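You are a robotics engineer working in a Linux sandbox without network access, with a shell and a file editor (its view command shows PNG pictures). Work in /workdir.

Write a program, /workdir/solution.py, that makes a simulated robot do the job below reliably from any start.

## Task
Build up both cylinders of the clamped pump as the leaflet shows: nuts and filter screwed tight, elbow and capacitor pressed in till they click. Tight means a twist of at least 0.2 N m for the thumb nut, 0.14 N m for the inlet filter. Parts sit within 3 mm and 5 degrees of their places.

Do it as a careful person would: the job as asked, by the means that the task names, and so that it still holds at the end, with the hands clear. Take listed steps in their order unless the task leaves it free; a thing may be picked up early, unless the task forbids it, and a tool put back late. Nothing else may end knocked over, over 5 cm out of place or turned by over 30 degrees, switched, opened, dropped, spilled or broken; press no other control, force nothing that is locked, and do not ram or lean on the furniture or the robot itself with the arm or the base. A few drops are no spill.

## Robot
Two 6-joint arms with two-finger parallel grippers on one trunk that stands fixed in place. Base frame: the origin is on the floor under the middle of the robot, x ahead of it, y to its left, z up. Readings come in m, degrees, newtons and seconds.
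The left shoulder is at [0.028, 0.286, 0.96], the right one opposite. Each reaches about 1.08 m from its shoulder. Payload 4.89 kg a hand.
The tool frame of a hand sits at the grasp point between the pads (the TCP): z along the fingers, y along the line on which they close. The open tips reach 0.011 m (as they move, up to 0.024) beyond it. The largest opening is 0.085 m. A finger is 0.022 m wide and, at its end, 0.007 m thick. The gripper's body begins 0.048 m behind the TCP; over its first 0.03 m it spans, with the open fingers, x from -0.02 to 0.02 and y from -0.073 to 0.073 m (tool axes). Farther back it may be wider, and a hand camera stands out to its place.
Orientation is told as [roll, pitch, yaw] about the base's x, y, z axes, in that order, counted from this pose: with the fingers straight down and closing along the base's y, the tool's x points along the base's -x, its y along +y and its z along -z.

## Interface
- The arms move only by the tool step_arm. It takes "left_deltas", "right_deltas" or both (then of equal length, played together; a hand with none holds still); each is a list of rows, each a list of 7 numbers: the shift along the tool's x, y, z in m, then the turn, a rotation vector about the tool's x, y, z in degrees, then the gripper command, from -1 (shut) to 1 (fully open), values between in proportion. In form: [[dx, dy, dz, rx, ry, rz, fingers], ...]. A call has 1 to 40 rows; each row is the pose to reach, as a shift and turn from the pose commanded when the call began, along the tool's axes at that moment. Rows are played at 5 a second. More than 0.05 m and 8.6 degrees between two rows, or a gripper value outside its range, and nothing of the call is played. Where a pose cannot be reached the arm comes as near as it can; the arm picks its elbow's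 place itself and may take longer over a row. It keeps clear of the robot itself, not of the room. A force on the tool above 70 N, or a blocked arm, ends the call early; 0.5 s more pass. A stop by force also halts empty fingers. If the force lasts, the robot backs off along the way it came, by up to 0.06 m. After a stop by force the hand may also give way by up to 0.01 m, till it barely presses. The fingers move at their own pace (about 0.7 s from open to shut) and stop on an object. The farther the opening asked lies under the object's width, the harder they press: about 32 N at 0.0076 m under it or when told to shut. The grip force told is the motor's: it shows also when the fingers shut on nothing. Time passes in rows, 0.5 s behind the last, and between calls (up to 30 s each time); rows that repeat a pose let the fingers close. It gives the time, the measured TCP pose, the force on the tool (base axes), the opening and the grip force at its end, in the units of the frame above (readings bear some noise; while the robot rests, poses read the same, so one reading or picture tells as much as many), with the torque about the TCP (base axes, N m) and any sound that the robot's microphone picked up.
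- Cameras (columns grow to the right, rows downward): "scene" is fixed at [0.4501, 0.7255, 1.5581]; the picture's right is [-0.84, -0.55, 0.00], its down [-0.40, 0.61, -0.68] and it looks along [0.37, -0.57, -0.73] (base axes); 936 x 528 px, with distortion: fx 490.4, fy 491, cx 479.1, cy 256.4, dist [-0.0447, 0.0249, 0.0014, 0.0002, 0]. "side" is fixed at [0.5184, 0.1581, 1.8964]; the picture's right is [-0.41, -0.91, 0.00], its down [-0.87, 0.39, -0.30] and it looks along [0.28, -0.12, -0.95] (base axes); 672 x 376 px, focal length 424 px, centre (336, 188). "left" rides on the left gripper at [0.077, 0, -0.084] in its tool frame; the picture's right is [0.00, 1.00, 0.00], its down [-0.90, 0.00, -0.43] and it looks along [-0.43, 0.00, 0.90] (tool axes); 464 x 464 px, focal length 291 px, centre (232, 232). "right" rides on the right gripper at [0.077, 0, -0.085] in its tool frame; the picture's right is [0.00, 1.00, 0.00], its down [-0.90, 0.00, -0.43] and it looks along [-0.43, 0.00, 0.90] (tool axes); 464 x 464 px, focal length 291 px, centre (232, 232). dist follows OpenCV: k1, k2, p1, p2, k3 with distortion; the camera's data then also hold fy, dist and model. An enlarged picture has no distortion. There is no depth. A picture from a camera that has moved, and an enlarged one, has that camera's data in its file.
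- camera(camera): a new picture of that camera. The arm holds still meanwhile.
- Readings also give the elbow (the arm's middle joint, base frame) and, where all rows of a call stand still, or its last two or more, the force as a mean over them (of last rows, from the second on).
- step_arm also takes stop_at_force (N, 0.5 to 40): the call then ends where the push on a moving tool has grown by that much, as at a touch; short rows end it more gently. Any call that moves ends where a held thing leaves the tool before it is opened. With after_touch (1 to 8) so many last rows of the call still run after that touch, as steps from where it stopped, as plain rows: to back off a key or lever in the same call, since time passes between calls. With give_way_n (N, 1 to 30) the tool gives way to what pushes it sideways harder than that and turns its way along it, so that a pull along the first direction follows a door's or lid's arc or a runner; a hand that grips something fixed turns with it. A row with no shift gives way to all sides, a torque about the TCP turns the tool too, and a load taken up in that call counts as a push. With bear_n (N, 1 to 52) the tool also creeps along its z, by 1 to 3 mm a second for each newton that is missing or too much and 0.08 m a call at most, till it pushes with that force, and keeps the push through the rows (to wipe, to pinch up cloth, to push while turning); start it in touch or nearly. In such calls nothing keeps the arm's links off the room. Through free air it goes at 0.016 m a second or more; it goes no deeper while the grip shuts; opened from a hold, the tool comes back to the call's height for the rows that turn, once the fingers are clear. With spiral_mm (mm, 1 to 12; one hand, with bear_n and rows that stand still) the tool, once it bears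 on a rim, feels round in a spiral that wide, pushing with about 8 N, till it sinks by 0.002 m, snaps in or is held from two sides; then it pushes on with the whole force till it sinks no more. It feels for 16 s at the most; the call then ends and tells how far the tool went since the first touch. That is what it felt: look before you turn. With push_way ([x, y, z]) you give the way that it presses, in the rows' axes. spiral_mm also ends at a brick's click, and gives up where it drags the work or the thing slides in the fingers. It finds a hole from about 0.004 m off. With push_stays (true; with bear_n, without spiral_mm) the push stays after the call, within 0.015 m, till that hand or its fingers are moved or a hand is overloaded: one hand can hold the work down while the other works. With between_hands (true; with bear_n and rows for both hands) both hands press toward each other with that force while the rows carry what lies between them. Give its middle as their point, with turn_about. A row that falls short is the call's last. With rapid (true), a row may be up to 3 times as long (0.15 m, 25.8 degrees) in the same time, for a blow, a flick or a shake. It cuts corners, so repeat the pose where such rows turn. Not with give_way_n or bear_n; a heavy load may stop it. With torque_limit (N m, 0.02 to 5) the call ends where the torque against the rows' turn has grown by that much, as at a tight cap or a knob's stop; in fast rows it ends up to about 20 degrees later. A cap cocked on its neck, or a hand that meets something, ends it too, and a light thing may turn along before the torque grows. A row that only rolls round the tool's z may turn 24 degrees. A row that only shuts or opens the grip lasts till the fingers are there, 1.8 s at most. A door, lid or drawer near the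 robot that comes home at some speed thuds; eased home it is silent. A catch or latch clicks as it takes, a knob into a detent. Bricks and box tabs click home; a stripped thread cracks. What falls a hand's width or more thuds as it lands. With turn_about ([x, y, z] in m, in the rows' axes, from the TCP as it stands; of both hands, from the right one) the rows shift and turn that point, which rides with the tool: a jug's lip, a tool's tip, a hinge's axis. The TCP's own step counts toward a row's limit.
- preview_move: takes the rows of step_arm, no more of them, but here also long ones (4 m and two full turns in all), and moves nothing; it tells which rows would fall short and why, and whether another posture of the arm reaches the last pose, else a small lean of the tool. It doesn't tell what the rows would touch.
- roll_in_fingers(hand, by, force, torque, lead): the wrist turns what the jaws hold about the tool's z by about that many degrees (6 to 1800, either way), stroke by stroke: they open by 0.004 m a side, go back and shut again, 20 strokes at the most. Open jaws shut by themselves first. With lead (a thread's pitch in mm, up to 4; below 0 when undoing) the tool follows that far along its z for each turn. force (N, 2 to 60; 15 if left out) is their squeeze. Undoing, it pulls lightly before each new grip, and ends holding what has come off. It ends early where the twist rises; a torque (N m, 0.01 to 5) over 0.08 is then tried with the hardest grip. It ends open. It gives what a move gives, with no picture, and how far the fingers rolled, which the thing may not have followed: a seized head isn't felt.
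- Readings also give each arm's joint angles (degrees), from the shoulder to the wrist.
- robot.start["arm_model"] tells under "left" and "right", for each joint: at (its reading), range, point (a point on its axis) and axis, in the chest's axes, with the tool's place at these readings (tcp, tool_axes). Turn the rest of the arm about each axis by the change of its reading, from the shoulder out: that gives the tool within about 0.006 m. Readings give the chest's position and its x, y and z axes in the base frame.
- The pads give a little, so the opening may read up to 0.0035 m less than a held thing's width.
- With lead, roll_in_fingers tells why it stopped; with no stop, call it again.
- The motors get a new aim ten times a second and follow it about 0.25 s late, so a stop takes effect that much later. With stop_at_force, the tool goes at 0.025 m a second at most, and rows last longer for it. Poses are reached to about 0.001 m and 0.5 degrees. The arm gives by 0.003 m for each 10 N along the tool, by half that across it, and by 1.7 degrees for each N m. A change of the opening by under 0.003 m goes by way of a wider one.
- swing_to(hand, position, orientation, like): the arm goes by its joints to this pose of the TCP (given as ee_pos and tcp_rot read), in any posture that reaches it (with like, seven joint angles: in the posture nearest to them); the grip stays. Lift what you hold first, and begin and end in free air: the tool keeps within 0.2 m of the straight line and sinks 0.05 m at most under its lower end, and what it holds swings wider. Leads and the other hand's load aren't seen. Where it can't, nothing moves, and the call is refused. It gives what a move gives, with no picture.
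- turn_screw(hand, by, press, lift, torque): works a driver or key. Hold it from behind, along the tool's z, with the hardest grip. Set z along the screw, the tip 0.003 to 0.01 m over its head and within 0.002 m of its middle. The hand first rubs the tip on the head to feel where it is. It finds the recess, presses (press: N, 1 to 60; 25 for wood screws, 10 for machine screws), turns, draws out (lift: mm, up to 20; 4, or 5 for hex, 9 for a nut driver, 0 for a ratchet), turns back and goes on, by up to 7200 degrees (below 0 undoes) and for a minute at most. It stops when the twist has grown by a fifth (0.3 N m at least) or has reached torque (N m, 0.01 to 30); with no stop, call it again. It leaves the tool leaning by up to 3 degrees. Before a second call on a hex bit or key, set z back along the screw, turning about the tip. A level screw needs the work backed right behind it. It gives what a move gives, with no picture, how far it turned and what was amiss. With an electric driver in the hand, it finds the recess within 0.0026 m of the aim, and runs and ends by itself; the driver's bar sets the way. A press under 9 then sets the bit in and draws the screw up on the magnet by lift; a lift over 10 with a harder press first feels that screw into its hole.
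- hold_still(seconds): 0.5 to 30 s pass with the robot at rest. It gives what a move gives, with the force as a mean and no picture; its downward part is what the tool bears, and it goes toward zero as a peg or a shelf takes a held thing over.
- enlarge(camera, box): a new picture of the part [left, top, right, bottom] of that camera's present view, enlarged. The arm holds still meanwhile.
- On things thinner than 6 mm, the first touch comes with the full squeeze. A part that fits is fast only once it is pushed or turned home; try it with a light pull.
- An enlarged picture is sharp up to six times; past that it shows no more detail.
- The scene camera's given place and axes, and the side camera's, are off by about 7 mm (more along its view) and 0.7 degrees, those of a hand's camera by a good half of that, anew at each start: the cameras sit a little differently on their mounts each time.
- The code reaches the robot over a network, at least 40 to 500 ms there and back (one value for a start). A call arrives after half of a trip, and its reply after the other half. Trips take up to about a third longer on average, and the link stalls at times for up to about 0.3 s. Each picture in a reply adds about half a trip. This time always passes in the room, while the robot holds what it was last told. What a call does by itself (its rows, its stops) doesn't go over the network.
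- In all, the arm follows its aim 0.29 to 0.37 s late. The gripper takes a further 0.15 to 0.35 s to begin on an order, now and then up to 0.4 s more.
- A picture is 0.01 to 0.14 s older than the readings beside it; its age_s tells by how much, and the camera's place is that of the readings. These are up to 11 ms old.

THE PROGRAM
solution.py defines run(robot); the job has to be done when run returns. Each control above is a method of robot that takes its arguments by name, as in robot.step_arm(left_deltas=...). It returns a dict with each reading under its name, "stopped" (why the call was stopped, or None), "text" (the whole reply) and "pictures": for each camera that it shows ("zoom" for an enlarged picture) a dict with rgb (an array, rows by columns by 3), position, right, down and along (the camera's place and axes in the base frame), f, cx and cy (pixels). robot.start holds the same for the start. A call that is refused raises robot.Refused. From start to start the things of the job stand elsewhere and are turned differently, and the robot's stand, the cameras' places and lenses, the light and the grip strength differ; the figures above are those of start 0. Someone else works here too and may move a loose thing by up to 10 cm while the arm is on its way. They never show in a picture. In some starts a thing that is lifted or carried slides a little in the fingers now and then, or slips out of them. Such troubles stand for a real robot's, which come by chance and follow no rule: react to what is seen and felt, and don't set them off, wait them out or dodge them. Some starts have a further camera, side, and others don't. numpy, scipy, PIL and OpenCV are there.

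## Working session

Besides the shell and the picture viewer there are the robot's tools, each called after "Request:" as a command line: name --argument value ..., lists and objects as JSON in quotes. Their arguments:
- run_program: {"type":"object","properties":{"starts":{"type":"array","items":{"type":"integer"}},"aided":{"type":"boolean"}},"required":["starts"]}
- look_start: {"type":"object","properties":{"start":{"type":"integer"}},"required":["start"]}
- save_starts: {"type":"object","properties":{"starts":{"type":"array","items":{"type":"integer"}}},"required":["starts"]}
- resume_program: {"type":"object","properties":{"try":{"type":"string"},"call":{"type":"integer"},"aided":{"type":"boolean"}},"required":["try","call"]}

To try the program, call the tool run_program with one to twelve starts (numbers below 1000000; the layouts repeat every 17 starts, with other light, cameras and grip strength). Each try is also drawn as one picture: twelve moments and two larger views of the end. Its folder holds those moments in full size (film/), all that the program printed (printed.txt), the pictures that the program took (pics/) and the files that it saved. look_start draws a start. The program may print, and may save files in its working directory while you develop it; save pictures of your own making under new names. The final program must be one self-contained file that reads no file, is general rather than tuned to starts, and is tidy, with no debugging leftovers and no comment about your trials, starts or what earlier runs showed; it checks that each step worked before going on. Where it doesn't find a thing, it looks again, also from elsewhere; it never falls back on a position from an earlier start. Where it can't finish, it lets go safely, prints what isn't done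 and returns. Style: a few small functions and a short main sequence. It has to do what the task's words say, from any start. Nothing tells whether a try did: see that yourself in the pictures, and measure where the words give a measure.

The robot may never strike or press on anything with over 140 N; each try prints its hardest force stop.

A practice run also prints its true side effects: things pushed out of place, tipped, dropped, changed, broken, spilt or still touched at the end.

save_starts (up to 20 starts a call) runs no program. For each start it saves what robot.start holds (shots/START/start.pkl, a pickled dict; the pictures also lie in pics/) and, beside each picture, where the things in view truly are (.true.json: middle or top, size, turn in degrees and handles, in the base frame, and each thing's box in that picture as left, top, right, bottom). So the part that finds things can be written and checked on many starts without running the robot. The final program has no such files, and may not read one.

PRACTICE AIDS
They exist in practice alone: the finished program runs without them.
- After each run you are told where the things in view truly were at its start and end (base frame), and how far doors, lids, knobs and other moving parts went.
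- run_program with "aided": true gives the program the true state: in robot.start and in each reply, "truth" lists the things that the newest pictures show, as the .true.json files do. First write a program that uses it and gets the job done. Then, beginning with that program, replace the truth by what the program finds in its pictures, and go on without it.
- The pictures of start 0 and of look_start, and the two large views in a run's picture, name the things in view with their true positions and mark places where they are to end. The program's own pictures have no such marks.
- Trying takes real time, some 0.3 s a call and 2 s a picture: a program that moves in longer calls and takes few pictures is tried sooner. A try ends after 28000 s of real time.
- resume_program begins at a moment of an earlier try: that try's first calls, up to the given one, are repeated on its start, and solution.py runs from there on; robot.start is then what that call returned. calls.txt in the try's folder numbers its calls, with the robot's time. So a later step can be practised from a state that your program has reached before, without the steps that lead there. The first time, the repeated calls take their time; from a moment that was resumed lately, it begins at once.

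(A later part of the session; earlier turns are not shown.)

```bash
cd /workdir && cat src/c_vision.py src/d_arm.py
```

```text
# ---------------------------------------------------------------- seeing

class View:
    """A picture with its camera's pose (axes: right, down, along)."""

    def __init__(self, picture, camera):
        self.camera, self.focal = camera, picture["f"]
        self.middle = np.array([picture["cx"], picture["cy"]]) - 0.5
        self.rgb = picture["rgb"]
        self.smooth = cv2.GaussianBlur(self.rgb.astype(np.float32), (0, 0), 0.6)

    def pixels(self, points):
        local = carry(np.linalg.inv(self.camera), points)
        return self.middle + self.focal * local[..., :2] / np.maximum(local[..., 2:], 1e-6)

    def shows(self, points):
        pixels = self.pixels(points)
        return np.all((pixels > 2) & (pixels < np.array(self.rgb.shape[1::-1]) - 3), axis=-1)

    def grain(self, point):
        """The size of a pixel at this point."""
        return (point - self.camera[:3, 3]) @ self.camera[:3, 2] / self.focal

    def colours(self, points, blur=0.0):
        image = cv2.GaussianBlur(self.smooth, (0, 0), blur) if blur else self.smooth
        return cv2.remap(image, self.pixels(points).astype(np.float32), None, cv2.INTER_LINEAR,
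                         borderMode=cv2.BORDER_REPLICATE)

    def cast(self, points, z):
        """Where the rays through these points meet the height z."""
        eye = self.camera[:3, 3]
        return eye + (points - eye) * (z - eye[2]) / (points[..., 2:] - eye[2])


def outline(view, edge, frame):
    points, across = edge.seen_from(np.linalg.solve(frame, view.camera)[:3, 3])
    return carry(frame, points), across @ frame[:3, :3].T


def find_edge(view, edge, frame, reach):
    """Looks across an edge for the step in its tint. Gives the points, the directions,
    how far out the step lies, and how clear it is (0 to 1)."""
    points, across = outline(view, edge, frame)
    step = max(view.grain(frame[:3, 3]) / 2, reach / 20)
    count = int(np.ceil(reach / step)) + 3
    offsets = np.arange(-count, count + 1) * step
    colours = view.colours(points[:, None] + across[:, None] * offsets[:, None])
    level = colours @ np.array(edge.tint) / (colours.mean(axis=(1, 2))[:, None] + 20)
    slope = level[:, :-4] + level[:, 1:-3] - level[:, 3:-1] - level[:, 4:]
    offsets = offsets[2:-2]
    peak = (slope[:, 1:-1] >= slope[:, :-2]) & (slope[:, 1:-1] > slope[:, 2:])
    best = 1 + np.argmax(peak * slope[:, 1:-1] / (1 + (offsets[1:-1] / reach) ** 2), axis=1)
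    rows = np.arange(len(points))
    before, at, after = (slope[rows, best + k] for k in (-1, 0, 1))
    shift = offsets[best] + step * np.clip((after - before) / (2 * (2 * at - before - after) + 1e-9), -0.5, 0.5)
    clear = np.clip((at - 0.04) / 0.1, 0, 1) * peak[rows, best - 1] * view.shows(points)
    return points, across, shift, clear


def fit(view, edges, start, play, reach):
    """Fits a thing's pose to its edges. `play` tells how far it may lie from the start, as three
    lengths and three angles in its own axes. Gives the pose and the share of each edge that is seen."""
    frame, grain = start, view.grain(start[:3, 3])
    fine = max(0.4 * MM, 1.2 * grain)
    for span in np.r_[np.geomspace(max(reach, fine), fine, 6), fine]:
        found = [find_edge(view, edge, frame, span) for edge in edges]
        points, across, shift, clear = map(np.concatenate, zip(*found))
        local, normal = carry(np.linalg.inv(frame), points), across @ frame[:3, :3]
        slopes = np.c_[normal, np.radians(np.cross(local, normal))]
        stiffness, change = np.diag(np.asarray(play, float) ** -2), np.zeros(6)
        for _ in range(4):
            weights = clear / (1 + ((shift - slopes @ change) / (0.3 * span)) ** 2) / span ** 2
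            change = np.linalg.solve(slopes.T @ (slopes * weights[:, None]) + stiffness,
                                     slopes.T @ (weights * shift) - stiffness @ between(start, frame))
        frame = frame @ pose(change[:3], change[3:])
    found = [find_edge(view, edge, frame, 2 * fine) for edge in edges]
    return frame, np.array([np.mean(clear * (abs(shift) < fine)) for _, _, shift, clear in found])


def search(view, edges, centre, half, turns, most):
    """Slides an upright thing's edges over a square round `centre`, the height of which is that of
    the thing's foot. Gives the likeliest poses and the size of the steps."""
    top = centre[2] + np.median(edges[0].points[:, 2])
    size = max(np.linalg.norm(edge.points[:, :2], axis=1).max() for edge in edges)
    cell = max(size / 14, half / 125, 1 * MM)
    count = fft.next_fast_len(int(2 * half / cell), real=True)
    ticks = (np.arange(count) - count // 2) * cell
    grid = np.stack(np.meshgrid(centre[0] + ticks, centre[1] + ticks, top), axis=-1)[:, :, 0]
    image = view.colours(grid, blur=0.55 * cell / view.grain(centre))
    shade = (cv2.blur(image.mean(axis=2), (5, 5)) + 20) / np.maximum(view.shows(grid), 1e-3)
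    slopes = np.array([np.gradient(image @ np.float32(edge.tint))[::-1] / shade for edge in edges], np.float32)
    spectra = fft.rfft2(slopes / (np.linalg.norm(slopes, axis=1, keepdims=True) + 0.05))
    yaws = np.arange(0, turns, np.degrees(1.6 * cell / size)) if turns else [0]
    scores = []
    for yaw in yaws:
        kernels = np.zeros_like(slopes)
        for kernel, edge in zip(kernels, edges):
            points, across = outline(view, edge, pose(centre) @ spun(yaw))
            cells = np.round((centre - view.cast(points, top))[:, :2] / cell).astype(int) % count
            normals = unit(view.cast(points + MM * across, top) - view.cast(points, top))
            np.add.at(kernel, (slice(None), cells[:, 1], cells[:, 0]), -normals[:, :2].T / len(points))
        scores.append(fft.irfft2((fft.rfft2(kernels) * spectra).mean(axis=0).sum(axis=0), (count, count)))
    best, turn = np.max(scores, axis=0), np.argmax(scores, axis=0)
    rows, columns = np.nonzero((best == ndimage.maximum_filter(best, 9)) & (best > 0.15))
    order = np.argsort(-best[rows, columns])[:most]
    return [pose((*grid[r, c, :2], centre[2])) @ spun(yaws[turn[r, c]])
            for r, c in zip(rows[order], columns[order])], cell


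def camera_of(picture):
    frame = pose(picture["position"])
    frame[:3, :3] = Rotation.from_matrix(np.c_[picture["right"], picture["down"], picture["along"]]).as_matrix()
    return frame


def sightings(view, edges, centre, half, turns, most, rise=0.1 * MM):
    """The upright things with these edges round `centre`, as (grade, pose), the best first."""
    starts, cell = search(view, edges[:2], centre, half, turns, most)
    play = (0.01, 0.01, rise, 0.01, 0.01, 10 if turns else 0.01)
    fits = [fit(view, edges, start, play, 2 * cell) for start in starts]
    return sorted(((grade(seen), frame) for frame, seen in fits), key=lambda found: -found[0])


def grade(seen):
    return (seen.mean() + seen.min()) / 2


# ---------------------------------------------------------------- the arms

class Trouble(Exception):
    """A step did not work out."""


WRIST, WRIST_LINK, ARM_OFFSET, STRETCH = 0.242, 0.1, 0.134, 0.806
WIDEST = 0.085
SIGHT = np.array([0.0, -np.sin(np.radians(15)), np.cos(np.radians(15))])    # clear of the fingers in the picture


def tip_reach(opening):
    """How far the finger tips reach beyond the TCP."""
    return 0.024 - 0.058 + np.sqrt(0.058 ** 2 - (opening / 2 - 0.0055) ** 2)


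@cache
def hand_balls(opening):
    tip, side = tip_reach(opening) / MM, opening / 2 / MM
    fingers = [(x, way * (side + 3.5), tip - back, 4) for way in (-1, 1) for x in (-7.5, 0, 7.5) for back in range(4, 37, 8)]
    knuckles = [ball for way in (-1, 1) for ball in ((0, way * (side + 12), tip - 47, 15), (0, way * (0.7 * side + 23), -68, 21))]
    body = [(0, 0, -70, 23), (0, 0, -108, 42), (0, 0, -150, 44), (0, 0, -195, 44), (77, 0, -100, 28), (45, 0, -115, 25)]
    return np.array(fingers) * MM, np.array(knuckles + body) * MM


def lean_and_spin(tool):
    """Splits a tool's orientation into its lean from straight down and its turn about the vertical."""
    axis = np.cross(-UP, tool[:3, 2])
    lean = unit(axis) * np.degrees(np.arctan2(np.linalg.norm(axis), -tool[2, 2]))
    return lean, yaw_of(pose(turn=-lean) @ tool @ DOWN)


class Arm:
    def __init__(self, robot, name):
        self.robot, self.name = robot, name
        self.side = 1 if name == "left" else -1
        self.base = np.add(robot.start["chest position"], robot.start["arm_model"][name]["point"][0])
        self.read(robot.start)
        self.aim, self.landings = self.now.copy(), 1
        self.opening = WIDEST
        picture = robot.start["pictures"][name]
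        self.mount = np.linalg.solve(self.now, camera_of(picture))
        self.focal, self.size = picture["f"], picture["rgb"].shape[0]

    def read(self, reply):
        self.reply = reply
        self.now = pose(reply[self.name + "_ee_pos"])
        self.now[:3, :3] = Rotation.from_euler("xyz", reply[self.name + "_tcp_rot"], degrees=True).as_matrix()
        self.now = self.now @ DOWN
        self.gap = reply[self.name + "_finger_gap"]
        self.force = np.array(reply.get(self.name + "_mean force", reply[self.name + "_wrist_force"]))

    def joints(self, tool):
        """For a tool pose: the arm's pan, its sideways axis, and the two middles of its wrist."""
        wrist = tool[:3, 3] - WRIST * tool[:3, 2]
        x, y, _ = wrist - self.base
        pan = np.arctan2(y, x) + self.side * np.arcsin(min(1.0, ARM_OFFSET / np.hypot(x, y)))
        sideways = np.array([-np.sin(pan), np.cos(pan), 0.0])
        return np.degrees(pan), sideways, wrist, wrist - WRIST_LINK * unit(np.cross(tool[:3, 2], sideways))

    def overreach(self, tool):
        _, sideways, _, inner = self.joints(tool)
        return np.linalg.norm(inner + self.side * ARM_OFFSET * sideways - self.base) - STRETCH

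    def roll(self, tool):
        """The angle of the last joint."""
        _, _, wrist, inner = self.joints(tool)
        link = unit(wrist - inner)
        return np.degrees(np.arctan2(-tool[:3, 1] @ link, tool[:3, 1] @ np.cross(link, tool[:3, 2])))

    def reaches(self, tool):
        return self.overreach(tool) < 0 and abs(self.roll(tool)) < 170

    def drawn_in(self, tool):
        """The pose, drawn toward the shoulder as far as it has to be."""
        while self.overreach(tool) > 0:
            tool = pose(unit((self.base - tool[:3, 3]) * (1, 1, 0)) * 0.005) @ tool
        return tool

    def balls(self, tool, opening):
        """The fingers, and the rest of the arm, as balls: rows of a middle and a radius."""
        _, sideways, wrist, inner = self.joints(tool)
        joint = inner + self.side * ARM_OFFSET * sideways
        forearm = [joint + unit(self.base - joint) * way for way in (0.06, 0.12, 0.18, 0.24)]
        links = np.array([wrist, (wrist + inner) / 2, inner, (inner + joint) / 2, joint, *forearm])
        fingers, body = (np.c_[carry(tool, balls[:, :3]), balls[:, 3]] for balls in hand_balls(opening))
        return fingers, np.vstack([body, np.c_[links, np.full(len(links), 0.052)]])

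    def path(self, start, goal, stride):
        """Poses on the straight way, turning the way that the last joint allows."""
        ends = []
        for tool in (start, goal):
            lean, spin = lean_and_spin(tool)
            about = self.joints(tool)[0] + self.roll(tool)
            ends.append(np.r_[tool[:3, 3], lean, about + wrapped(spin - about)])
        change = ends[1] - ends[0]
        turn = np.linalg.norm(change[3:6]) + abs(change[6])
        count = int(max(np.linalg.norm(change[:3]) / stride, turn / 8)) + 1
        return [pose(at[:3], at[3:6]) @ spun(at[6]) @ DOWN for at in np.linspace(*ends, count + 1)[1:]]

    def play(self, poses, **options):
        """Plays poses as rows. Gives why the robot stopped, or None."""
        for first in range(0, len(poses), 21):
            batch = poses[first:first + 21]
            fingers = 2 * self.opening / WIDEST - 1
            rows = [[*between(self.aim, tool).tolist(), fingers] for tool in batch]
            self.read(self.robot.step_arm(**{self.name + "_deltas": rows}, **options))
            moved = np.linalg.norm(batch[-1][:3, 3] - self.aim[:3, 3]) > 0.01
            self.aim = batch[-1]
            if self.reply["stopped"] or "bear_n" in options:
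                self.aim, self.landings = self.now.copy(), 1
                return self.reply["stopped"]
            if moved and np.linalg.norm(self.force) < 3:
                self.learn_aim()
        return None

    def learn_aim(self):
        """Rows count from the commanded pose, which a stop changes. Each free landing tells a little of it."""
        miss = between(self.aim, self.now)
        if np.linalg.norm(miss[:3]) < 0.004 and np.linalg.norm(miss[3:]) < 2:
            self.landings += 1
            self.aim = self.aim @ pose(miss[:3] / self.landings, miss[3:] / self.landings)

    def move(self, *goals, stride=0.045, **options):
        poses = []
        for start, goal in zip((self.aim,) + goals, goals):
            poses += self.path(start, goal, stride)
        return self.play(poses, **options)

    def go(self, *goals):
        """A move through free air."""
        for _ in range(2):
            stopped = self.move(*goals)
            if not stopped and np.linalg.norm(between(goals[-1], self.now)[:3]) < 0.005:
                return
            note("not arrived", stopped, between(goals[-1], self.now))
            goals = goals[-1:]
            if stopped:
                break
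        raise Trouble(f"the {self.name} arm did not arrive ({stopped})")

    def grip(self, opening):
        self.opening = min(opening, WIDEST)
        return self.play([self.aim])

    def look(self, point, half):
        """An enlarged view of the place within `half` of a point."""
        camera = self.now @ self.mount
        x, y, depth = carry(np.linalg.inv(camera), point)
        reach = float(np.clip(self.focal * half / depth, self.size / 12, self.size / 2 - 1))
        middle = np.clip(self.size / 2 + self.focal * np.array([x, y]) / depth, reach, self.size - reach)
        box = np.r_[middle - reach, middle + reach].tolist()
        return View(self.robot.enlarge(camera=self.name, box=box)["pictures"]["zoom"], camera)

    def facing(self, point, distance, slant, spin):
        """The tool pose from which the camera sees a point, its line of sight slanting away from the shoulder."""
        outward = unit((point - self.base) * (1, 1, 0))
        sight = outward * np.sin(np.radians(slant)) - UP * np.cos(np.radians(slant))
        tool = spun(np.degrees(np.arctan2(outward[1], outward[0])) + spin) @ DOWN
        tool[:3, :3] = Rotation.align_vectors(sight, (tool @ self.mount)[:3, :3] @ SIGHT)[0].as_matrix() @ tool[:3, :3]
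        return pose(point - distance * sight - (tool @ self.mount)[:3, 3]) @ tool

    def steepest_view(self, point, distance, spins, least_slant=0, aside=0.0):
        """The steepest view in reach with one of these spins, as (slant, tool pose)."""
        for slant in range(least_slant, 61, 5):
            for spin in spins:
                tool = self.facing(point, distance, slant, spin) @ pose((0, aside, 0))
                if self.reaches(tool):
                    return slant, tool
        return 90, None
```

```bash
cd /workdir && cat src/e_bench.py src/f_survey.py
```

```text
# ---------------------------------------------------------------- the bench

USUAL_BENCH = 0.72          # only where the search for the pump begins
PISTON = 151 * MM
CYLINDER = 66 * MM
LEVEL = 0.3                 # at this height over the bench a hand clears everything on it


@dataclass(eq=False)
class Part:
    name: str
    frame: np.ndarray
    grade: float
    fitted: bool = False


class Bench:
    """What is known of the room, and the arms that work in it."""

    def __init__(self, robot):
        self.robot = robot
        self.arms = [Arm(robot, "left"), Arm(robot, "right")]
        self.busy = list(self.arms)
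        self.pump = None
        self.parts = []
        self.scenery = self.bare = np.zeros((0, 3))

    @property
    def top(self):
        return USUAL_BENCH if self.pump is None else self.pump[2, 3]

    def travel(self, arm, goal):
        """Takes an arm to a pose over everything on the bench, with the other arm out of the way."""
        for other in [other for other in self.busy if other is not arm]:
            self.busy.remove(other)
            self.hop(other, pose(other.base + (0.42, 0.2 * other.side, 0.14)) @ DOWN)
        self.busy = [arm]
        self.hop(arm, goal)

    def hop(self, arm, goal):
        ways = [self.above(arm, end) for end in (arm.aim, goal) if end[2, 3] < self.top + LEVEL]
        arm.go(*ways, goal)

    def above(self, arm, tool):
        return arm.drawn_in(raised(tool, self.top + LEVEL - tool[2, 3]))

    def loose(self, name):
        """The best sightings of a kind, as many as are not yet on the pump."""
        same = [part for part in self.parts if part.name == name]
        return sorted((part for part in same if not part.fitted),
                      key=lambda part: -part.grade)[:KINDS[name].count - sum(part.fitted for part in same)]

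    def known(self):
        return [part for part in self.parts if part.fitted] + [part for name in KINDS for part in self.loose(name)]

    def look_at(self, point, distance, half, spins=(0, 50, -50, 100, -100, 150, -150), least_slant=0):
        """A view of a place, by the hand that sees it most steeply."""
        views = [(*arm.steepest_view(point, distance, spins, least_slant), arm) for arm in self.arms]
        slant, tool, arm = min(views, key=lambda view: view[0] + 12 * (view[2] not in self.busy))
        if tool is None:
            raise Trouble("a place is out of sight")
        self.travel(arm, tool)
        return arm.look(point, half)

    def on_pump(self, x, y, z=0.0):
        return carry(self.pump, (x, y, z))


def orange_places(pictures):
    """The middles of the largest orange patches at bench height, where the pump's base may be."""
    grid = np.stack(np.meshgrid(np.arange(0.1, 1.3, 0.01), np.arange(-1.1, 1.1, 0.01), USUAL_BENCH), -1)[:, :, 0]
    votes = np.zeros(grid.shape[:2])
    for picture in pictures.values():
        view = View(picture, camera_of(picture))
        hue, saturation, _ = cv2.split(cv2.cvtColor(view.colours(grid) / 255, cv2.COLOR_RGB2HSV))
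        votes += view.shows(grid) & (abs(hue - 22) < 9) & (saturation > 0.4)
    votes = ndimage.gaussian_filter(np.minimum(votes, 1.5), 8)
    peaks = (votes == ndimage.maximum_filter(votes, 25)) & (votes > 0.02)
    return grid[peaks][np.argsort(-votes[peaks])]


def piston_pair(view, centre, half):
    """The middles of both pistons, the left one as seen from the robot first, or None."""
    found = [fit(view, EDGES["piston"][:1], frame, (0.01, 0.01, 0.0001, 0.01, 0.01, 0.01), MM)[0][:3, 3]
             for mark, frame in sightings(view, EDGES["piston"], centre, half, 0, 4, rise=2 * MM) if mark > 0.4]
    for a in found:
        for b in found:
            if abs(np.linalg.norm(a - b) - 2 * CYLINDER) < 0.012 and np.cross(a, a - b)[2] > 0:
                return a, b
    return None


def pump_frame(left, right):
    return pose((left + right) / 2 - PISTON * UP) @ spun(np.degrees(np.arctan2(right[0] - left[0], left[1] - right[1])))


def find_pump(bench):
    for distance, slant in ((0.33, 0), (0.4, 25)):
        for place in orange_places(bench.robot.start["pictures"])[:3]:
            view = bench.look_at(place + PISTON * UP, distance, 0.145, least_slant=slant)
            for rise in (0, 0.025, -0.025, 0.05, -0.05):
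                pair = piston_pair(view, place + (PISTON + rise) * UP, 0.15)
                if pair:
                    bench.pump = pump_frame(*pair)
                    return
    raise Trouble("the pump was not found")


CALIBRATION_VIEWS = [(-110, 0.24, 0, 0), (-45, 0.26, 30, 0), (0, 0.33, 0, 0.13), (0, 0.33, 0, -0.13), (45, 0.24, 15, 0),
                     (120, 0.24, 0, 0), (80, 0.3, 25, 0), (0, 0.33, 15, 0.1), (0, 0.33, 15, -0.1), (-80, 0.33, 20, 0)]


def calibrate(bench, arm):
    """Looks at the pistons from several sides and solves for the camera's mount and the pump's pose."""
    centre, seen = bench.on_pump(0, 0, PISTON), []
    pistons = np.array([[0, CYLINDER, PISTON], [0, -CYLINDER, PISTON]])

    def misses(guess):
        mount = arm.mount @ pose(guess[:3], guess[3:6])
        places = carry(bench.pump @ pose(guess[6:9], (0, 0, guess[9])), pistons)
        sideways = [np.cross(carry(np.linalg.inv(tool @ mount), places), rays) for tool, rays in seen]
        return np.r_[np.ravel(sideways) / MM, guess[:3] / 0.05, guess[3:6] / 5]

    for spin, distance, slant, aside in CALIBRATION_VIEWS:
        tools = (arm.steepest_view(centre, distance + more, (spin,), slant, aside)[1] for more in (0, 0.08, 0.16, 0.24))
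        tool = next((tool for tool in tools if tool is not None), None)
        if tool is None:
            continue
        bench.travel(arm, tool)
        view = arm.look(centre, 0.11)
        keep(view, 'calibrate', tool=arm.now, hand=arm.name, pump=bench.pump, mount=arm.mount)
        pair = piston_pair(view, centre, 0.11)
        if pair:
            seen.append((arm.now, unit(carry(np.linalg.inv(view.camera), pair))))
        if len(seen) >= 6:
            result = least_squares(misses, np.zeros(10), loss="soft_l1", f_scale=0.2, x_scale="jac")
            note("calibrate", arm.name, len(seen), "rms", result.fun.std(), "max", abs(result.fun).max(), result.x * [1e3, 1e3, 1e3, 1, 1, 1, 1e3, 1e3, 1e3, 1])
            if abs(result.fun).max() < 0.6 or len(seen) > 7:
                arm.mount = arm.mount @ pose(result.x[:3], result.x[3:6])
                arm.pump = bench.pump @ pose(result.x[6:9], (0, 0, result.x[9]))
                return
    raise Trouble(f"the {arm.name} camera could not be calibrated")


# ---------------------------------------------------------------- finding the parts and what is in the way

STATIONS = [(-0.1, 0.42), (-0.1, 0.14), (0.18, 0.42), (0.18, 0.14), (0.18, -0.14), (0.18, -0.42), (-0.1, -0.42), (-0.1, -0.14)]
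MORE_STATIONS = [(0.06, -0.28), (0.3, -0.26), (0.26, 0), (0.06, 0.28), (0.04, 0.56), (-0.22, 0.28), (-0.22, 0),
                 (-0.22, -0.28), (0.04, -0.56), (0.3, -0.52)]
CELL = 3 * MM


def take_stock(bench, centre, distance, half):
    """Looks at a place on the bench and notes the loose parts there."""
    view = bench.look_at(centre, distance, half)
    keep(view, "survey", centre=centre, pump=bench.pump)
    note_parts(bench, view, centre, 1.15 * half)
    return view


def note_parts(bench, view, centre, half):
    for name, kind in KINDS.items():
        if sum(part.fitted for part in bench.parts if part.name == name) == kind.count:
            continue
        for mark, frame in sightings(view, EDGES[name], centre + kind.perch * MM * UP, half, kind.turns, kind.count + 4):
            rivals = [part for part in bench.parts if not part.fitted and apart(part.frame, frame) < 0.018]
            if mark > 0.5 and all(part.grade < mark for part in rivals):
                bench.parts = [part for part in bench.parts if part not in rivals] + [Part(name, frame, mark)]


def all_found(bench):
    return sum(part.fitted or part.grade > 0.74 for part in bench.known()) == len(LEAFLET)


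def survey(bench):
    """Looks the bench over, and from further places as long as a part is missing."""
    views = [take_stock(bench, bench.on_pump(x, y), 0.47, 0.21) for x, y in STATIONS]
    for x, y in MORE_STATIONS:
        if not all_found(bench):
            views.append(take_stock(bench, bench.on_pump(x, y), 0.47, 0.21))
    chart(bench, views)


def solid(frame, width, length, height, round_=False):
    """Points on the skin of an upright box or cylinder (sizes in mm)."""
    x, y, z = np.meshgrid(*(np.linspace(low, 1, int(size / 5) + 2) for low, size in ((-1, width), (-1, length), (0, height))))
    outward = np.maximum(abs(x), abs(y))
    scale = outward / (np.hypot(x, y) + 1e-9) if round_ else 1
    points = np.stack([x * scale * width / 2, y * scale * length / 2, z * height], axis=-1)
    return carry(frame, points[(outward == 1) | (z == 1)] * MM)


def part_solid(part):
    kind = KINDS[part.name]
    return solid(part.frame, kind.width, kind.length, kind.height, kind.turns == 0)


def pump_solid(pump):
    pieces = [(-18, 0, 164, 248, 12, False), (0, 0, 130, 160, 32, False), (0, 0, 92, 216, 100, False), (-68, 0, 38, 38, 73, True)]
    for y in (LEFT, RIGHT):
        pieces += [(0, y, 86, 56, 122, False), (0, y, 42, 42, 151, True), (34, y, 6, 6, 197, True), (-34, y, 6, 6, 197, True)]
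    return np.vstack([solid(pump @ pose((x * MM, y * MM, 0)), *sizes) for x, y, *sizes in pieces])


def chart(bench, views):
    """Tells the bare green bench from what stands on it besides the parts: low trays, and the leaning leaflet."""
    local = np.stack(np.meshgrid(np.arange(-0.35, 0.5, CELL), np.arange(-0.7, 0.7, CELL), 0.0), axis=-1)[:, :, 0]
    grid = carry(bench.pump, local)
    green, other = np.zeros((2,) + grid.shape[:2], bool)
    for view in views:
        hue, saturation, _ = cv2.split(cv2.cvtColor(view.colours(grid) / 255, cv2.COLOR_RGB2HSV))
        parts = np.zeros(view.rgb.shape[:2], np.uint8)
        for part in bench.known():
            cv2.fillConvexPoly(parts, cv2.convexHull(view.pixels(part_solid(part)).astype(np.int32)), 1)
        parts = cv2.remap(cv2.dilate(parts, np.ones((9, 9))), view.pixels(grid).astype(np.float32), None, cv2.INTER_NEAREST)
        shown, is_green = view.shows(grid), (abs(hue - 140) < 45) & (saturation > 0.2)
        green |= shown & is_green
        other |= shown & ~is_green & (parts == 0)
    covered = ndimage.binary_opening(other & ~green, iterations=2)
    wide = ndimage.distance_transform_edt(ndimage.distance_transform_edt(~green) * CELL < 0.075) * CELL < 0.11
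    behind = local[covered & wide & (local[..., 0] > 0.2)]
    leaflet = []
    for y in np.unique(behind[:, 1]):
        front = behind[behind[:, 1] == y, 0].min()
        if front < np.percentile(behind[:, 0], 2) + 0.04:
            leaflet += [(front + 0.55 * z, y, z) for z in np.arange(0, 0.27, 0.006)]
    low = local[covered & ~(wide & (local[..., 0] < -0.1))] + 12 * MM * UP
    bench.scenery = np.vstack([pump_solid(bench.pump), carry(bench.pump, np.vstack([low, *leaflet]))])
    bench.bare = grid[ndimage.distance_transform_edt(green) * CELL > 0.05]
```

```bash
cd /workdir && cat src/g_plan.py src/h_hands.py src/z_dev.py src/x_run.py; cat lg.py vw.py tv.py
```

```text
# ---------------------------------------------------------------- choosing a grip

SPARE = 0.01        # the open fingers stand this much wider than the part
HOVER = 0.09


@dataclass
class Plan:
    cost: float
    part: Part
    arm: Arm
    start: np.ndarray       # the part's pose where it is picked up
    hold: np.ndarray        # the tool's pose in the part's frame
    end: np.ndarray         # the part's pose where it is let go
    staged: bool = False    # whether that is only a stop on the bench, for a new grip


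def opening_for(name):
    return KINDS[name].width * MM + SPARE


def holds(name, upright):
    """The ways to grip a part, as (lean, the tool's pose in the part's frame)."""
    kind = KINDS[name]
    for tilt in (0,) if upright else range(-42, 43, 7):
        for roll in range(-40, 41, 10) if name == "pipe" else (0,):
            for flip in (90, -90) if kind.turns == 360 else (90,):
                height = kind.tips + 6 * np.cos(np.radians(tilt)) + 11 * abs(np.sin(np.radians(tilt)))
                yield np.hypot(tilt, roll), (pose(height * MM * UP, (0, roll, 0)) @ spun(flip) @ DOWN @ pose(turn=(0, tilt, 0))
                                             @ pose((0, 0, 6 * MM - tip_reach(kind.width * MM))))


def likenesses(frame, name):
    return [frame @ spun(yaw) for yaw in range(0, 360, KINDS[name].turns or 15)]


def hover(arm, tool):
    return arm.drawn_in(raised(tool, HOVER))


class Room:
    """Everything that a hand has to keep clear of while it handles one part."""

    def __init__(self, bench, part):
        self.bench, self.opening = bench, opening_for(part.name)
        self.underfoot = (8 - min(KINDS[part.name].tips, 2)) * MM
        self.points = cKDTree(np.vstack([bench.scenery] + [part_solid(other) for other in bench.known() if other is not part]))

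    def gaps(self, arm, tools):
        """How near the fingers, and the rest of the arm, come to anything but what lies under the tips."""
        fingers, body = map(np.vstack, zip(*(arm.balls(tool, self.opening) for tool in tools)))
        fingers[:, 2] += self.underfoot
        gaps = [np.min(self.points.query(balls[:, :3], distance_upper_bound=0.075)[0] - balls[:, 3]) for balls in (fingers, body)]
        return gaps[0], min(gaps[1], np.min(body[:, 2] - body[:, 3]) - self.bench.top)

    def risk(self, arm, tools):
        fingers, body = self.gaps(arm, tools)
        return 4 * max(0, 1 - fingers / 0.008) ** 2 + 8 * max(0, 1 - body / 0.02) ** 2

    def best(self, arm, frames, hold, lift):
        """Of a part's like poses, the one at which this hold is safest, as (risk, pose)."""
        options = [(self.risk(arm, [frame @ hold]) + abs(arm.roll(frame @ hold)) / 300, k) for k, frame in enumerate(frames)
                   if arm.reaches(raised(frame @ hold, lift))]
        best = (np.inf, None)
        for least, k in sorted(options):
            if least >= best[0]:
                break
            tool = frames[k] @ hold
            way = arm.path(self.bench.above(arm, tool), hover(arm, tool), 0.04) + arm.path(hover(arm, tool), tool, 0.03)
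            risk = self.risk(arm, way) + abs(arm.roll(tool)) / 300
            best = (risk, frames[k]) if risk < best[0] else best
        return best


def plans(bench, part, ends, upright, lift):
    """The best plan for each arm and hold that takes a part to one of these poses."""
    room = Room(bench, part)
    for arm in bench.arms:
        for lean, hold in holds(part.name, upright):
            there, start = room.best(arm, likenesses(part.frame, part.name), hold, 0.03)
            here, end = room.best(arm, ends, hold, lift) if start is not None else (0, None)
            if end is not None:
                yield Plan(there + here + (lean / 20) ** 2 + 0.3 * (arm not in bench.busy), part, arm, start, hold, end)


def free_spot(bench, part, arm):
    """A bare place on the bench, near the part and far from the others, that this arm reaches from straight above."""
    others = cKDTree(np.vstack([part_solid(other) for other in bench.known() if other is not part] + [pump_solid(bench.pump)])[:, :2])
    spots = bench.bare[::7]
    crowding = np.maximum(0, 0.11 - others.query(spots[:, :2])[0])
    stretch = np.linalg.norm((spots - arm.base)[:, :2], axis=1)
    way = np.linalg.norm(spots - part.frame[:3, 3], axis=1)
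    return spots[np.argmin(20 * crowding + 50 * np.maximum(0, stretch - 0.82) + way)]


def choose(bench, seat):
    """The safest way to bring a part to its seat, if need be by a stop on the bench."""
    ends = likenesses(bench.pump @ seat.frame, seat.name)
    options = [plan for part in bench.loose(seat.name) for plan in plans(bench, part, ends, seat.twist > 0, seat.entry * MM + 0.01)]
    if min((plan.cost for plan in options), default=np.inf) > 4:
        nearer = min(bench.arms, key=lambda arm: apart(pose(arm.base), ends[0]))
        for part in bench.loose(seat.name):
            spot = pose(free_spot(bench, part, nearer))
            stops = [spot @ spun(yaw_of(end) + more) for end in ends[::2] for more in (-50, 0, 50)[:1 + 2 * (len(ends) < 3)]]
            for plan in plans(bench, part, stops, False, 0.03):
                plan.cost, plan.staged = plan.cost + 4, True
                options += [plan] * int(apart(spot, part.frame) > 0.04)
    if not options:
        raise Trouble(f"no {seat.name} is within reach")
    return min(options, key=lambda plan: plan.cost)


# ---------------------------------------------------------------- picking up and putting on

def size_of(name):
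    kind = KINDS[name]
    return max(np.hypot(kind.width, kind.length * (kind.turns > 0)), kind.height) / 2 * MM


def middle_of(name, frame):
    return carry(frame, (0, 0, KINDS[name].height / 2 * MM))


def aligned(frame, name, like):
    """Of a part's like poses, the one turned most nearly like the given one."""
    turns = KINDS[name].turns or 1e-6
    return frame @ spun(turns * round(wrapped(yaw_of(like) - yaw_of(frame)) / turns))


def spot(arm, name, frame, wide=0.015):
    """Looks for an upright part near a pose. Gives its pose, or None."""
    view = arm.look(middle_of(name, frame), size_of(name) + wide)
    found = sightings(view, EDGES[name], frame[:3, 3], size_of(name) + wide, KINDS[name].turns, 3, rise=0.3 * MM)
    keep(view, "spot " + name, name=name, frame=frame, found=found[:1])
    note("spot", name, *[(round(mark, 2), (between(frame, aligned(at, name, frame)) * [1e3, 1e3, 1e3, 1, 1, 1]).round(1).tolist()) for mark, at in found[:2]])
    return aligned(found[0][1], name, frame) if found and found[0][0] > 0.55 else None


def pick(bench, plan):
    """Takes the part up. Gives its pose in the tool's frame."""
    arm, part = plan.arm, plan.part
    arm.opening = opening_for(part.name)
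    bench.travel(arm, hover(arm, plan.start @ plan.hold))
    frame = spot(arm, part.name, plan.start)
    if frame is None:
        bench.parts.remove(part)
        take_stock(bench, plan.start[:3, 3], 0.4, 0.16)
        raise Trouble(f"the {part.name} is not where it was")
    part.frame = frame
    tool = frame @ plan.hold
    if arm.move(raised(tool, 0.03), tool, stride=0.005, stop_at_force=6):
        arm.move(hover(arm, tool))
        raise Trouble(f"the fingers met something on the way to the {part.name}")
    arm.grip(0)
    held = np.linalg.solve(arm.now, frame)
    held[1, 3] = np.linalg.inv(plan.hold)[1, 3]
    gap = arm.gap
    if abs(gap - KINDS[part.name].width * MM) > 0.004:
        arm.grip(opening_for(part.name))
        arm.move(hover(arm, tool))
        raise Trouble(f"the fingers closed to {gap:.3f} m on the {part.name}")
    if arm.move(raised(tool, 0.02), stride=0.007) or arm.move(hover(arm, tool)):
        raise Trouble(f"the {part.name} was lost")
    return held


def in_hand(arm, name, held):
    """Sees how the part lies in the fingers."""
    frame = arm.now @ held
    view = arm.look(middle_of(name, frame), size_of(name) + 0.008)
    fitted, seen = fit(view, EDGES[name], frame, (1 * MM, 2 * MM, 1 * MM, 3, 1, 1 if KINDS[name].turns else 0.01), 2 * MM)
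    keep(view, "hand " + name, name=name, frame=frame, found=[(grade(seen), fitted)], tool=arm.now, truth=arm.robot.truth)
    note("in hand", name, seen, (between(frame, fitted) * [1e3, 1e3, 1e3, 1, 1, 1]).round(2))
    return np.linalg.solve(arm.now, fitted)


def let_go(arm, name):
    arm.grip(opening_for(name) - 0.002)
    arm.move(raised(arm.aim, 0.02), stride=0.007)
    arm.move(hover(arm, arm.aim))


def put_on(bench, plan, seat, held):
    arm, end = plan.arm, plan.end

    def tool(height):
        return raised(end, height * MM) @ np.linalg.inv(held)

    def report(what):
        note(what, (between(end, arm.now @ held) * [1e3, 1e3, 1e3, 1, 1, 1]).round(2), "force", arm.force)
        return between(end, arm.now @ held)[2] / MM

    bench.travel(arm, tool(seat.entry + 12))
    held = in_hand(arm, seat.name, held)
    arm.move(tool(seat.entry + 2))
    report("over")
    rest = max(-KINDS[seat.name].tips + 0.7, 0) if KINDS[seat.name].tips < 0 else -1.5
    arm.move(tool(seat.entry - 4), stride=0.001, stop_at_force=4) or arm.move(tool(rest), stride=0.002, stop_at_force=5)
    height = report("down")
    if height > max(rest, 0) + 1.5 and not seat.twist and not (seat.click and height < seat.entry - 3):
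        arm.play([arm.aim] * 3, bear_n=10, spiral_mm=3, push_way=(-arm.aim[2, :3]).tolist())
        report("spiral")
    if seat.click:
        for force in (15, 30, 45):
            arm.play([arm.aim] * 8, bear_n=force, push_way=(-arm.aim[2, :3]).tolist())
            report("press")
            if "click" in arm.reply["text"]:
                break
    if seat.twist:
        for _ in range(3):
            arm.read(arm.robot.roll_in_fingers(hand=arm.name, by=1080, lead=1, torque=1.4 * seat.twist))
            arm.aim, arm.landings = arm.now.copy(), 1
            report("rolled")
            keep(arm.look(middle_of(seat.name, end), 0.03), "rolled", name=seat.name, frame=end, found=[], truth=arm.robot.truth)
            if "twist" in arm.reply["text"].lower():
                break
    let_go(arm, seat.name)
    spot(arm, seat.name, end)
    note("truth", near_truth(arm.robot.truth, bench.pump))


def set_down(bench, plan, held):
    arm, name = plan.arm, plan.part.name
    bench.travel(arm, raised(plan.end, 0.03) @ np.linalg.inv(held))
    held = in_hand(arm, name, held)
    arm.move(raised(plan.end, 0.003) @ np.linalg.inv(held))
    arm.move(raised(plan.end, -0.003) @ np.linalg.inv(held), stride=0.0007, stop_at_force=2)
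    let_go(arm, name)


def build(bench, seat):
    for _ in range(4):
        try:
            plan = choose(bench, seat)
            note("PLAN", seat.name, plan.arm.name, plan.cost, plan.staged, "lean", lean_and_spin(plan.start @ plan.hold)[0], plan.start[:3, 3])
            held = pick(bench, plan)
            if plan.staged:
                set_down(bench, plan, held)
                plan.part.frame = plan.end
                continue
            put_on(bench, plan, seat, held)
            plan.part.frame, plan.part.fitted = plan.end, True
            return
        except Trouble as trouble:
            note("TROUBLE", trouble)
    raise Trouble(f"the {seat.name} is not on")


import pickle, os, time
_K = [0]
_LOG = open("log.txt", "a")
def _fmt(a):
    return " ".join(str(np.round(x, 4).tolist()) if isinstance(x, (np.ndarray, float)) else str(x) for x in a)
def note(*a):
    _LOG.write("# " + _fmt(a) + "\n"); _LOG.flush()
def keep(view, tag, **more):
    _K[0] += 1
    os.makedirs("views", exist_ok=True)
    ok, png = cv2.imencode(".png", view.rgb)
    note("view", _K[0], tag)
    pickle.dump(dict(png=png, camera=view.camera, f=view.focal, middle=view.middle, tag=tag, **more), open("views/%03d_%s.pkl" % (_K[0], tag.replace(" ", "_")), "wb"))
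class Logged:
    def __init__(self, robot):
        self._r, self.start, self.Refused, self._n = robot, robot.start, robot.Refused, 0
        self.truth = robot.start.get("truth")
    def __getattr__(self, name):
        def call(**given):
            reply = getattr(self._r, name)(**given)
            self._n += 1
            self.truth = reply.get("truth", self.truth)
            short = {k: (f"{len(v)} rows, last {np.round(v[-1], 4).tolist()}" if k.endswith("deltas") else v) for k, v in given.items()}
            hand = given.get("hand") or given.get("camera") or next((k[:-7] for k in given if k.endswith("deltas")), "left")
            other = "right" if hand == "left" else "left"
            lines = [l for l in reply["text"].split("\n") if l.strip() and not l.startswith((other + "_", "chest", hand + "_elbow", "truth"))]
            _LOG.write(f"[{self._n}] {name} {short}\n" + ("" if name == "enlarge" else "    " + " | ".join(l.replace(hand + "_", "") for l in lines)[:1200] + "\n")); _LOG.flush()
            return reply
        return call
def near_truth(truth, pump):
    out = []
    for t in (truth.get("things", []) if isinstance(truth, dict) else truth) or []:
        local = carry(np.linalg.inv(pump), t["centre"]) * 1e3
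        if local[2] > 60:
            out.append(f"{t['name'].split()[-1]} {local[:2].round().tolist()} z{[round(z * 1e3 - 720) for z in t['foot_top_z']]} y{t['yaw']} t{t['tilt']}")
    return "; ".join(out)
def run(robot):
    robot = Logged(robot)
    bench = Bench(robot)
    find_pump(bench)
    for arm in sorted(bench.arms, key=lambda arm: arm not in bench.busy):
        calibrate(bench, arm)
        note("pump", arm.name, arm.pump[:3, 3], yaw_of(arm.pump), arm.reply["clock"])
    bench.pump = min(bench.arms, key=lambda arm: np.linalg.norm(arm.base - bench.pump[:3, 3])).pump
    survey(bench)
    for seat in LEAFLET:
        build(bench, seat)
import sys,re
# usage: lg.py run [from-pattern] [n] : compact log
L=open(f'/workdir/runs/{sys.argv[1]}/log.txt').read().split('\n')
pat=sys.argv[2] if len(sys.argv)>2 else 'PLAN'; n=int(sys.argv[3]) if len(sys.argv)>3 else 60
skip=int(sys.argv[4]) if len(sys.argv)>4 else 0
idx=[i for i,l in enumerate(L) if re.search(pat,l)][skip]
out=[]
for l in L[idx:]:
    if l.startswith('[') and 'enlarge' in l or l.startswith('# view'): continue
    l=re.sub(r" \| joint angles: \[[^\]]*\]| \| \w* ?joints allow a turn about the tool's z of: \[[^\]]*\]|ee_pos: |tcp_rot: |wrist_|finger_|grasp_|np.float64|'|_deltas|step_arm ","",l)
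    l=re.sub(r"(\d\.\d{4})\d+",r"\1",l)
    if l.startswith('    '): out[-1]+=' => '+l.strip()
    else: out.append(l)
print('\n'.join(out[:n]))
from tv import *
# usage: vw.py run regex cols [scale]
import re
g=load_src('a_head.py','b_shapes.py','c_vision.py')
ims=[]
for run in sys.argv[1].split(','):
  for v in load_views(g,run):
    nm=v.file.split('/')[-1][:-4]
    if not re.search(sys.argv[2],nm): continue
    it=[('',g['EDGES'][v.info['name']],fr) for m,fr in v.info.get('found',[])] if len(sys.argv)<6 else []
    im=draw(g,v,it)
    cv2.putText(im,run[-7:]+' '+nm+''.join(' %.2f'%m for m,_ in v.info.get('found',[])),(3,14),0,0.5,(255,255,0),1,cv2.LINE_AA)
    ims.append(im)
tile(ims,int(sys.argv[3]),'/workdir/tmp/v.png',float(sys.argv[4]) if len(sys.argv)>4 else 1)
import numpy as np, cv2, pickle, sys, time, importlib.util
def load_src(*names):
    g={}
    exec(''.join(open('/workdir/src/'+n).read() for n in names), g); return g
def draw(g, view, items, scale=1):
    im=cv2.resize(view.rgb,None,fx=scale,fy=scale,interpolation=cv2.INTER_CUBIC)
    for label,edges,frame in items:
        for e in edges:
            pts,_=g['outline'](view,e,frame)
            for u in (view.pixels(pts)+0.5)*scale-0.5: cv2.circle(im,(int(u[0]*16),int(u[1]*16)),14,(255,0,255),-1,cv2.LINE_AA,4)
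        u=view.pixels(frame[:3,3])*scale
        if label: cv2.putText(im,label,(int(np.clip(u[0]-60,0,im.shape[1]-200)),int(np.clip(u[1]-20,12,im.shape[0]-5))),0,0.45,(255,255,0),1,cv2.LINE_AA)
    return im
def tile(ims,cols,out,scale=1):
    ims=list(ims)
    while len(ims)%cols: ims.append(ims[0]*0)
    im=np.vstack([np.hstack(ims[i:i+cols]) for i in range(0,len(ims),cols)])[...,::-1]
    if scale!=1: im=cv2.resize(im,None,fx=scale,fy=scale,interpolation=cv2.INTER_AREA)
    cv2.imwrite(out,im)
def load_views(g, run, tag=''):
    import glob
    out=[]
    for f in sorted(glob.glob(f'/workdir/runs/{run}/views/*{tag}*.pkl')):
        d=pickle.load(open(f,'rb'))
        rgb=cv2.imdecode(d['png'],1)
        v=g['View'](dict(rgb=rgb,f=d['f'],cx=d['middle'][0]+0.5,cy=d['middle'][1]+0.5),d['camera'])
        v.info=d; v.file=f
        out.append(v)
    return out
RUNS={0:'008_start0',1:'008_start1',2:'008_start2',3:'008_start3',5:'008_start5',4:'009_start4',**{k:f'009_start{k}' for k in (6,7,8,9,10)},**{k:f'010_start{k}' for k in range(11,17)}}
```

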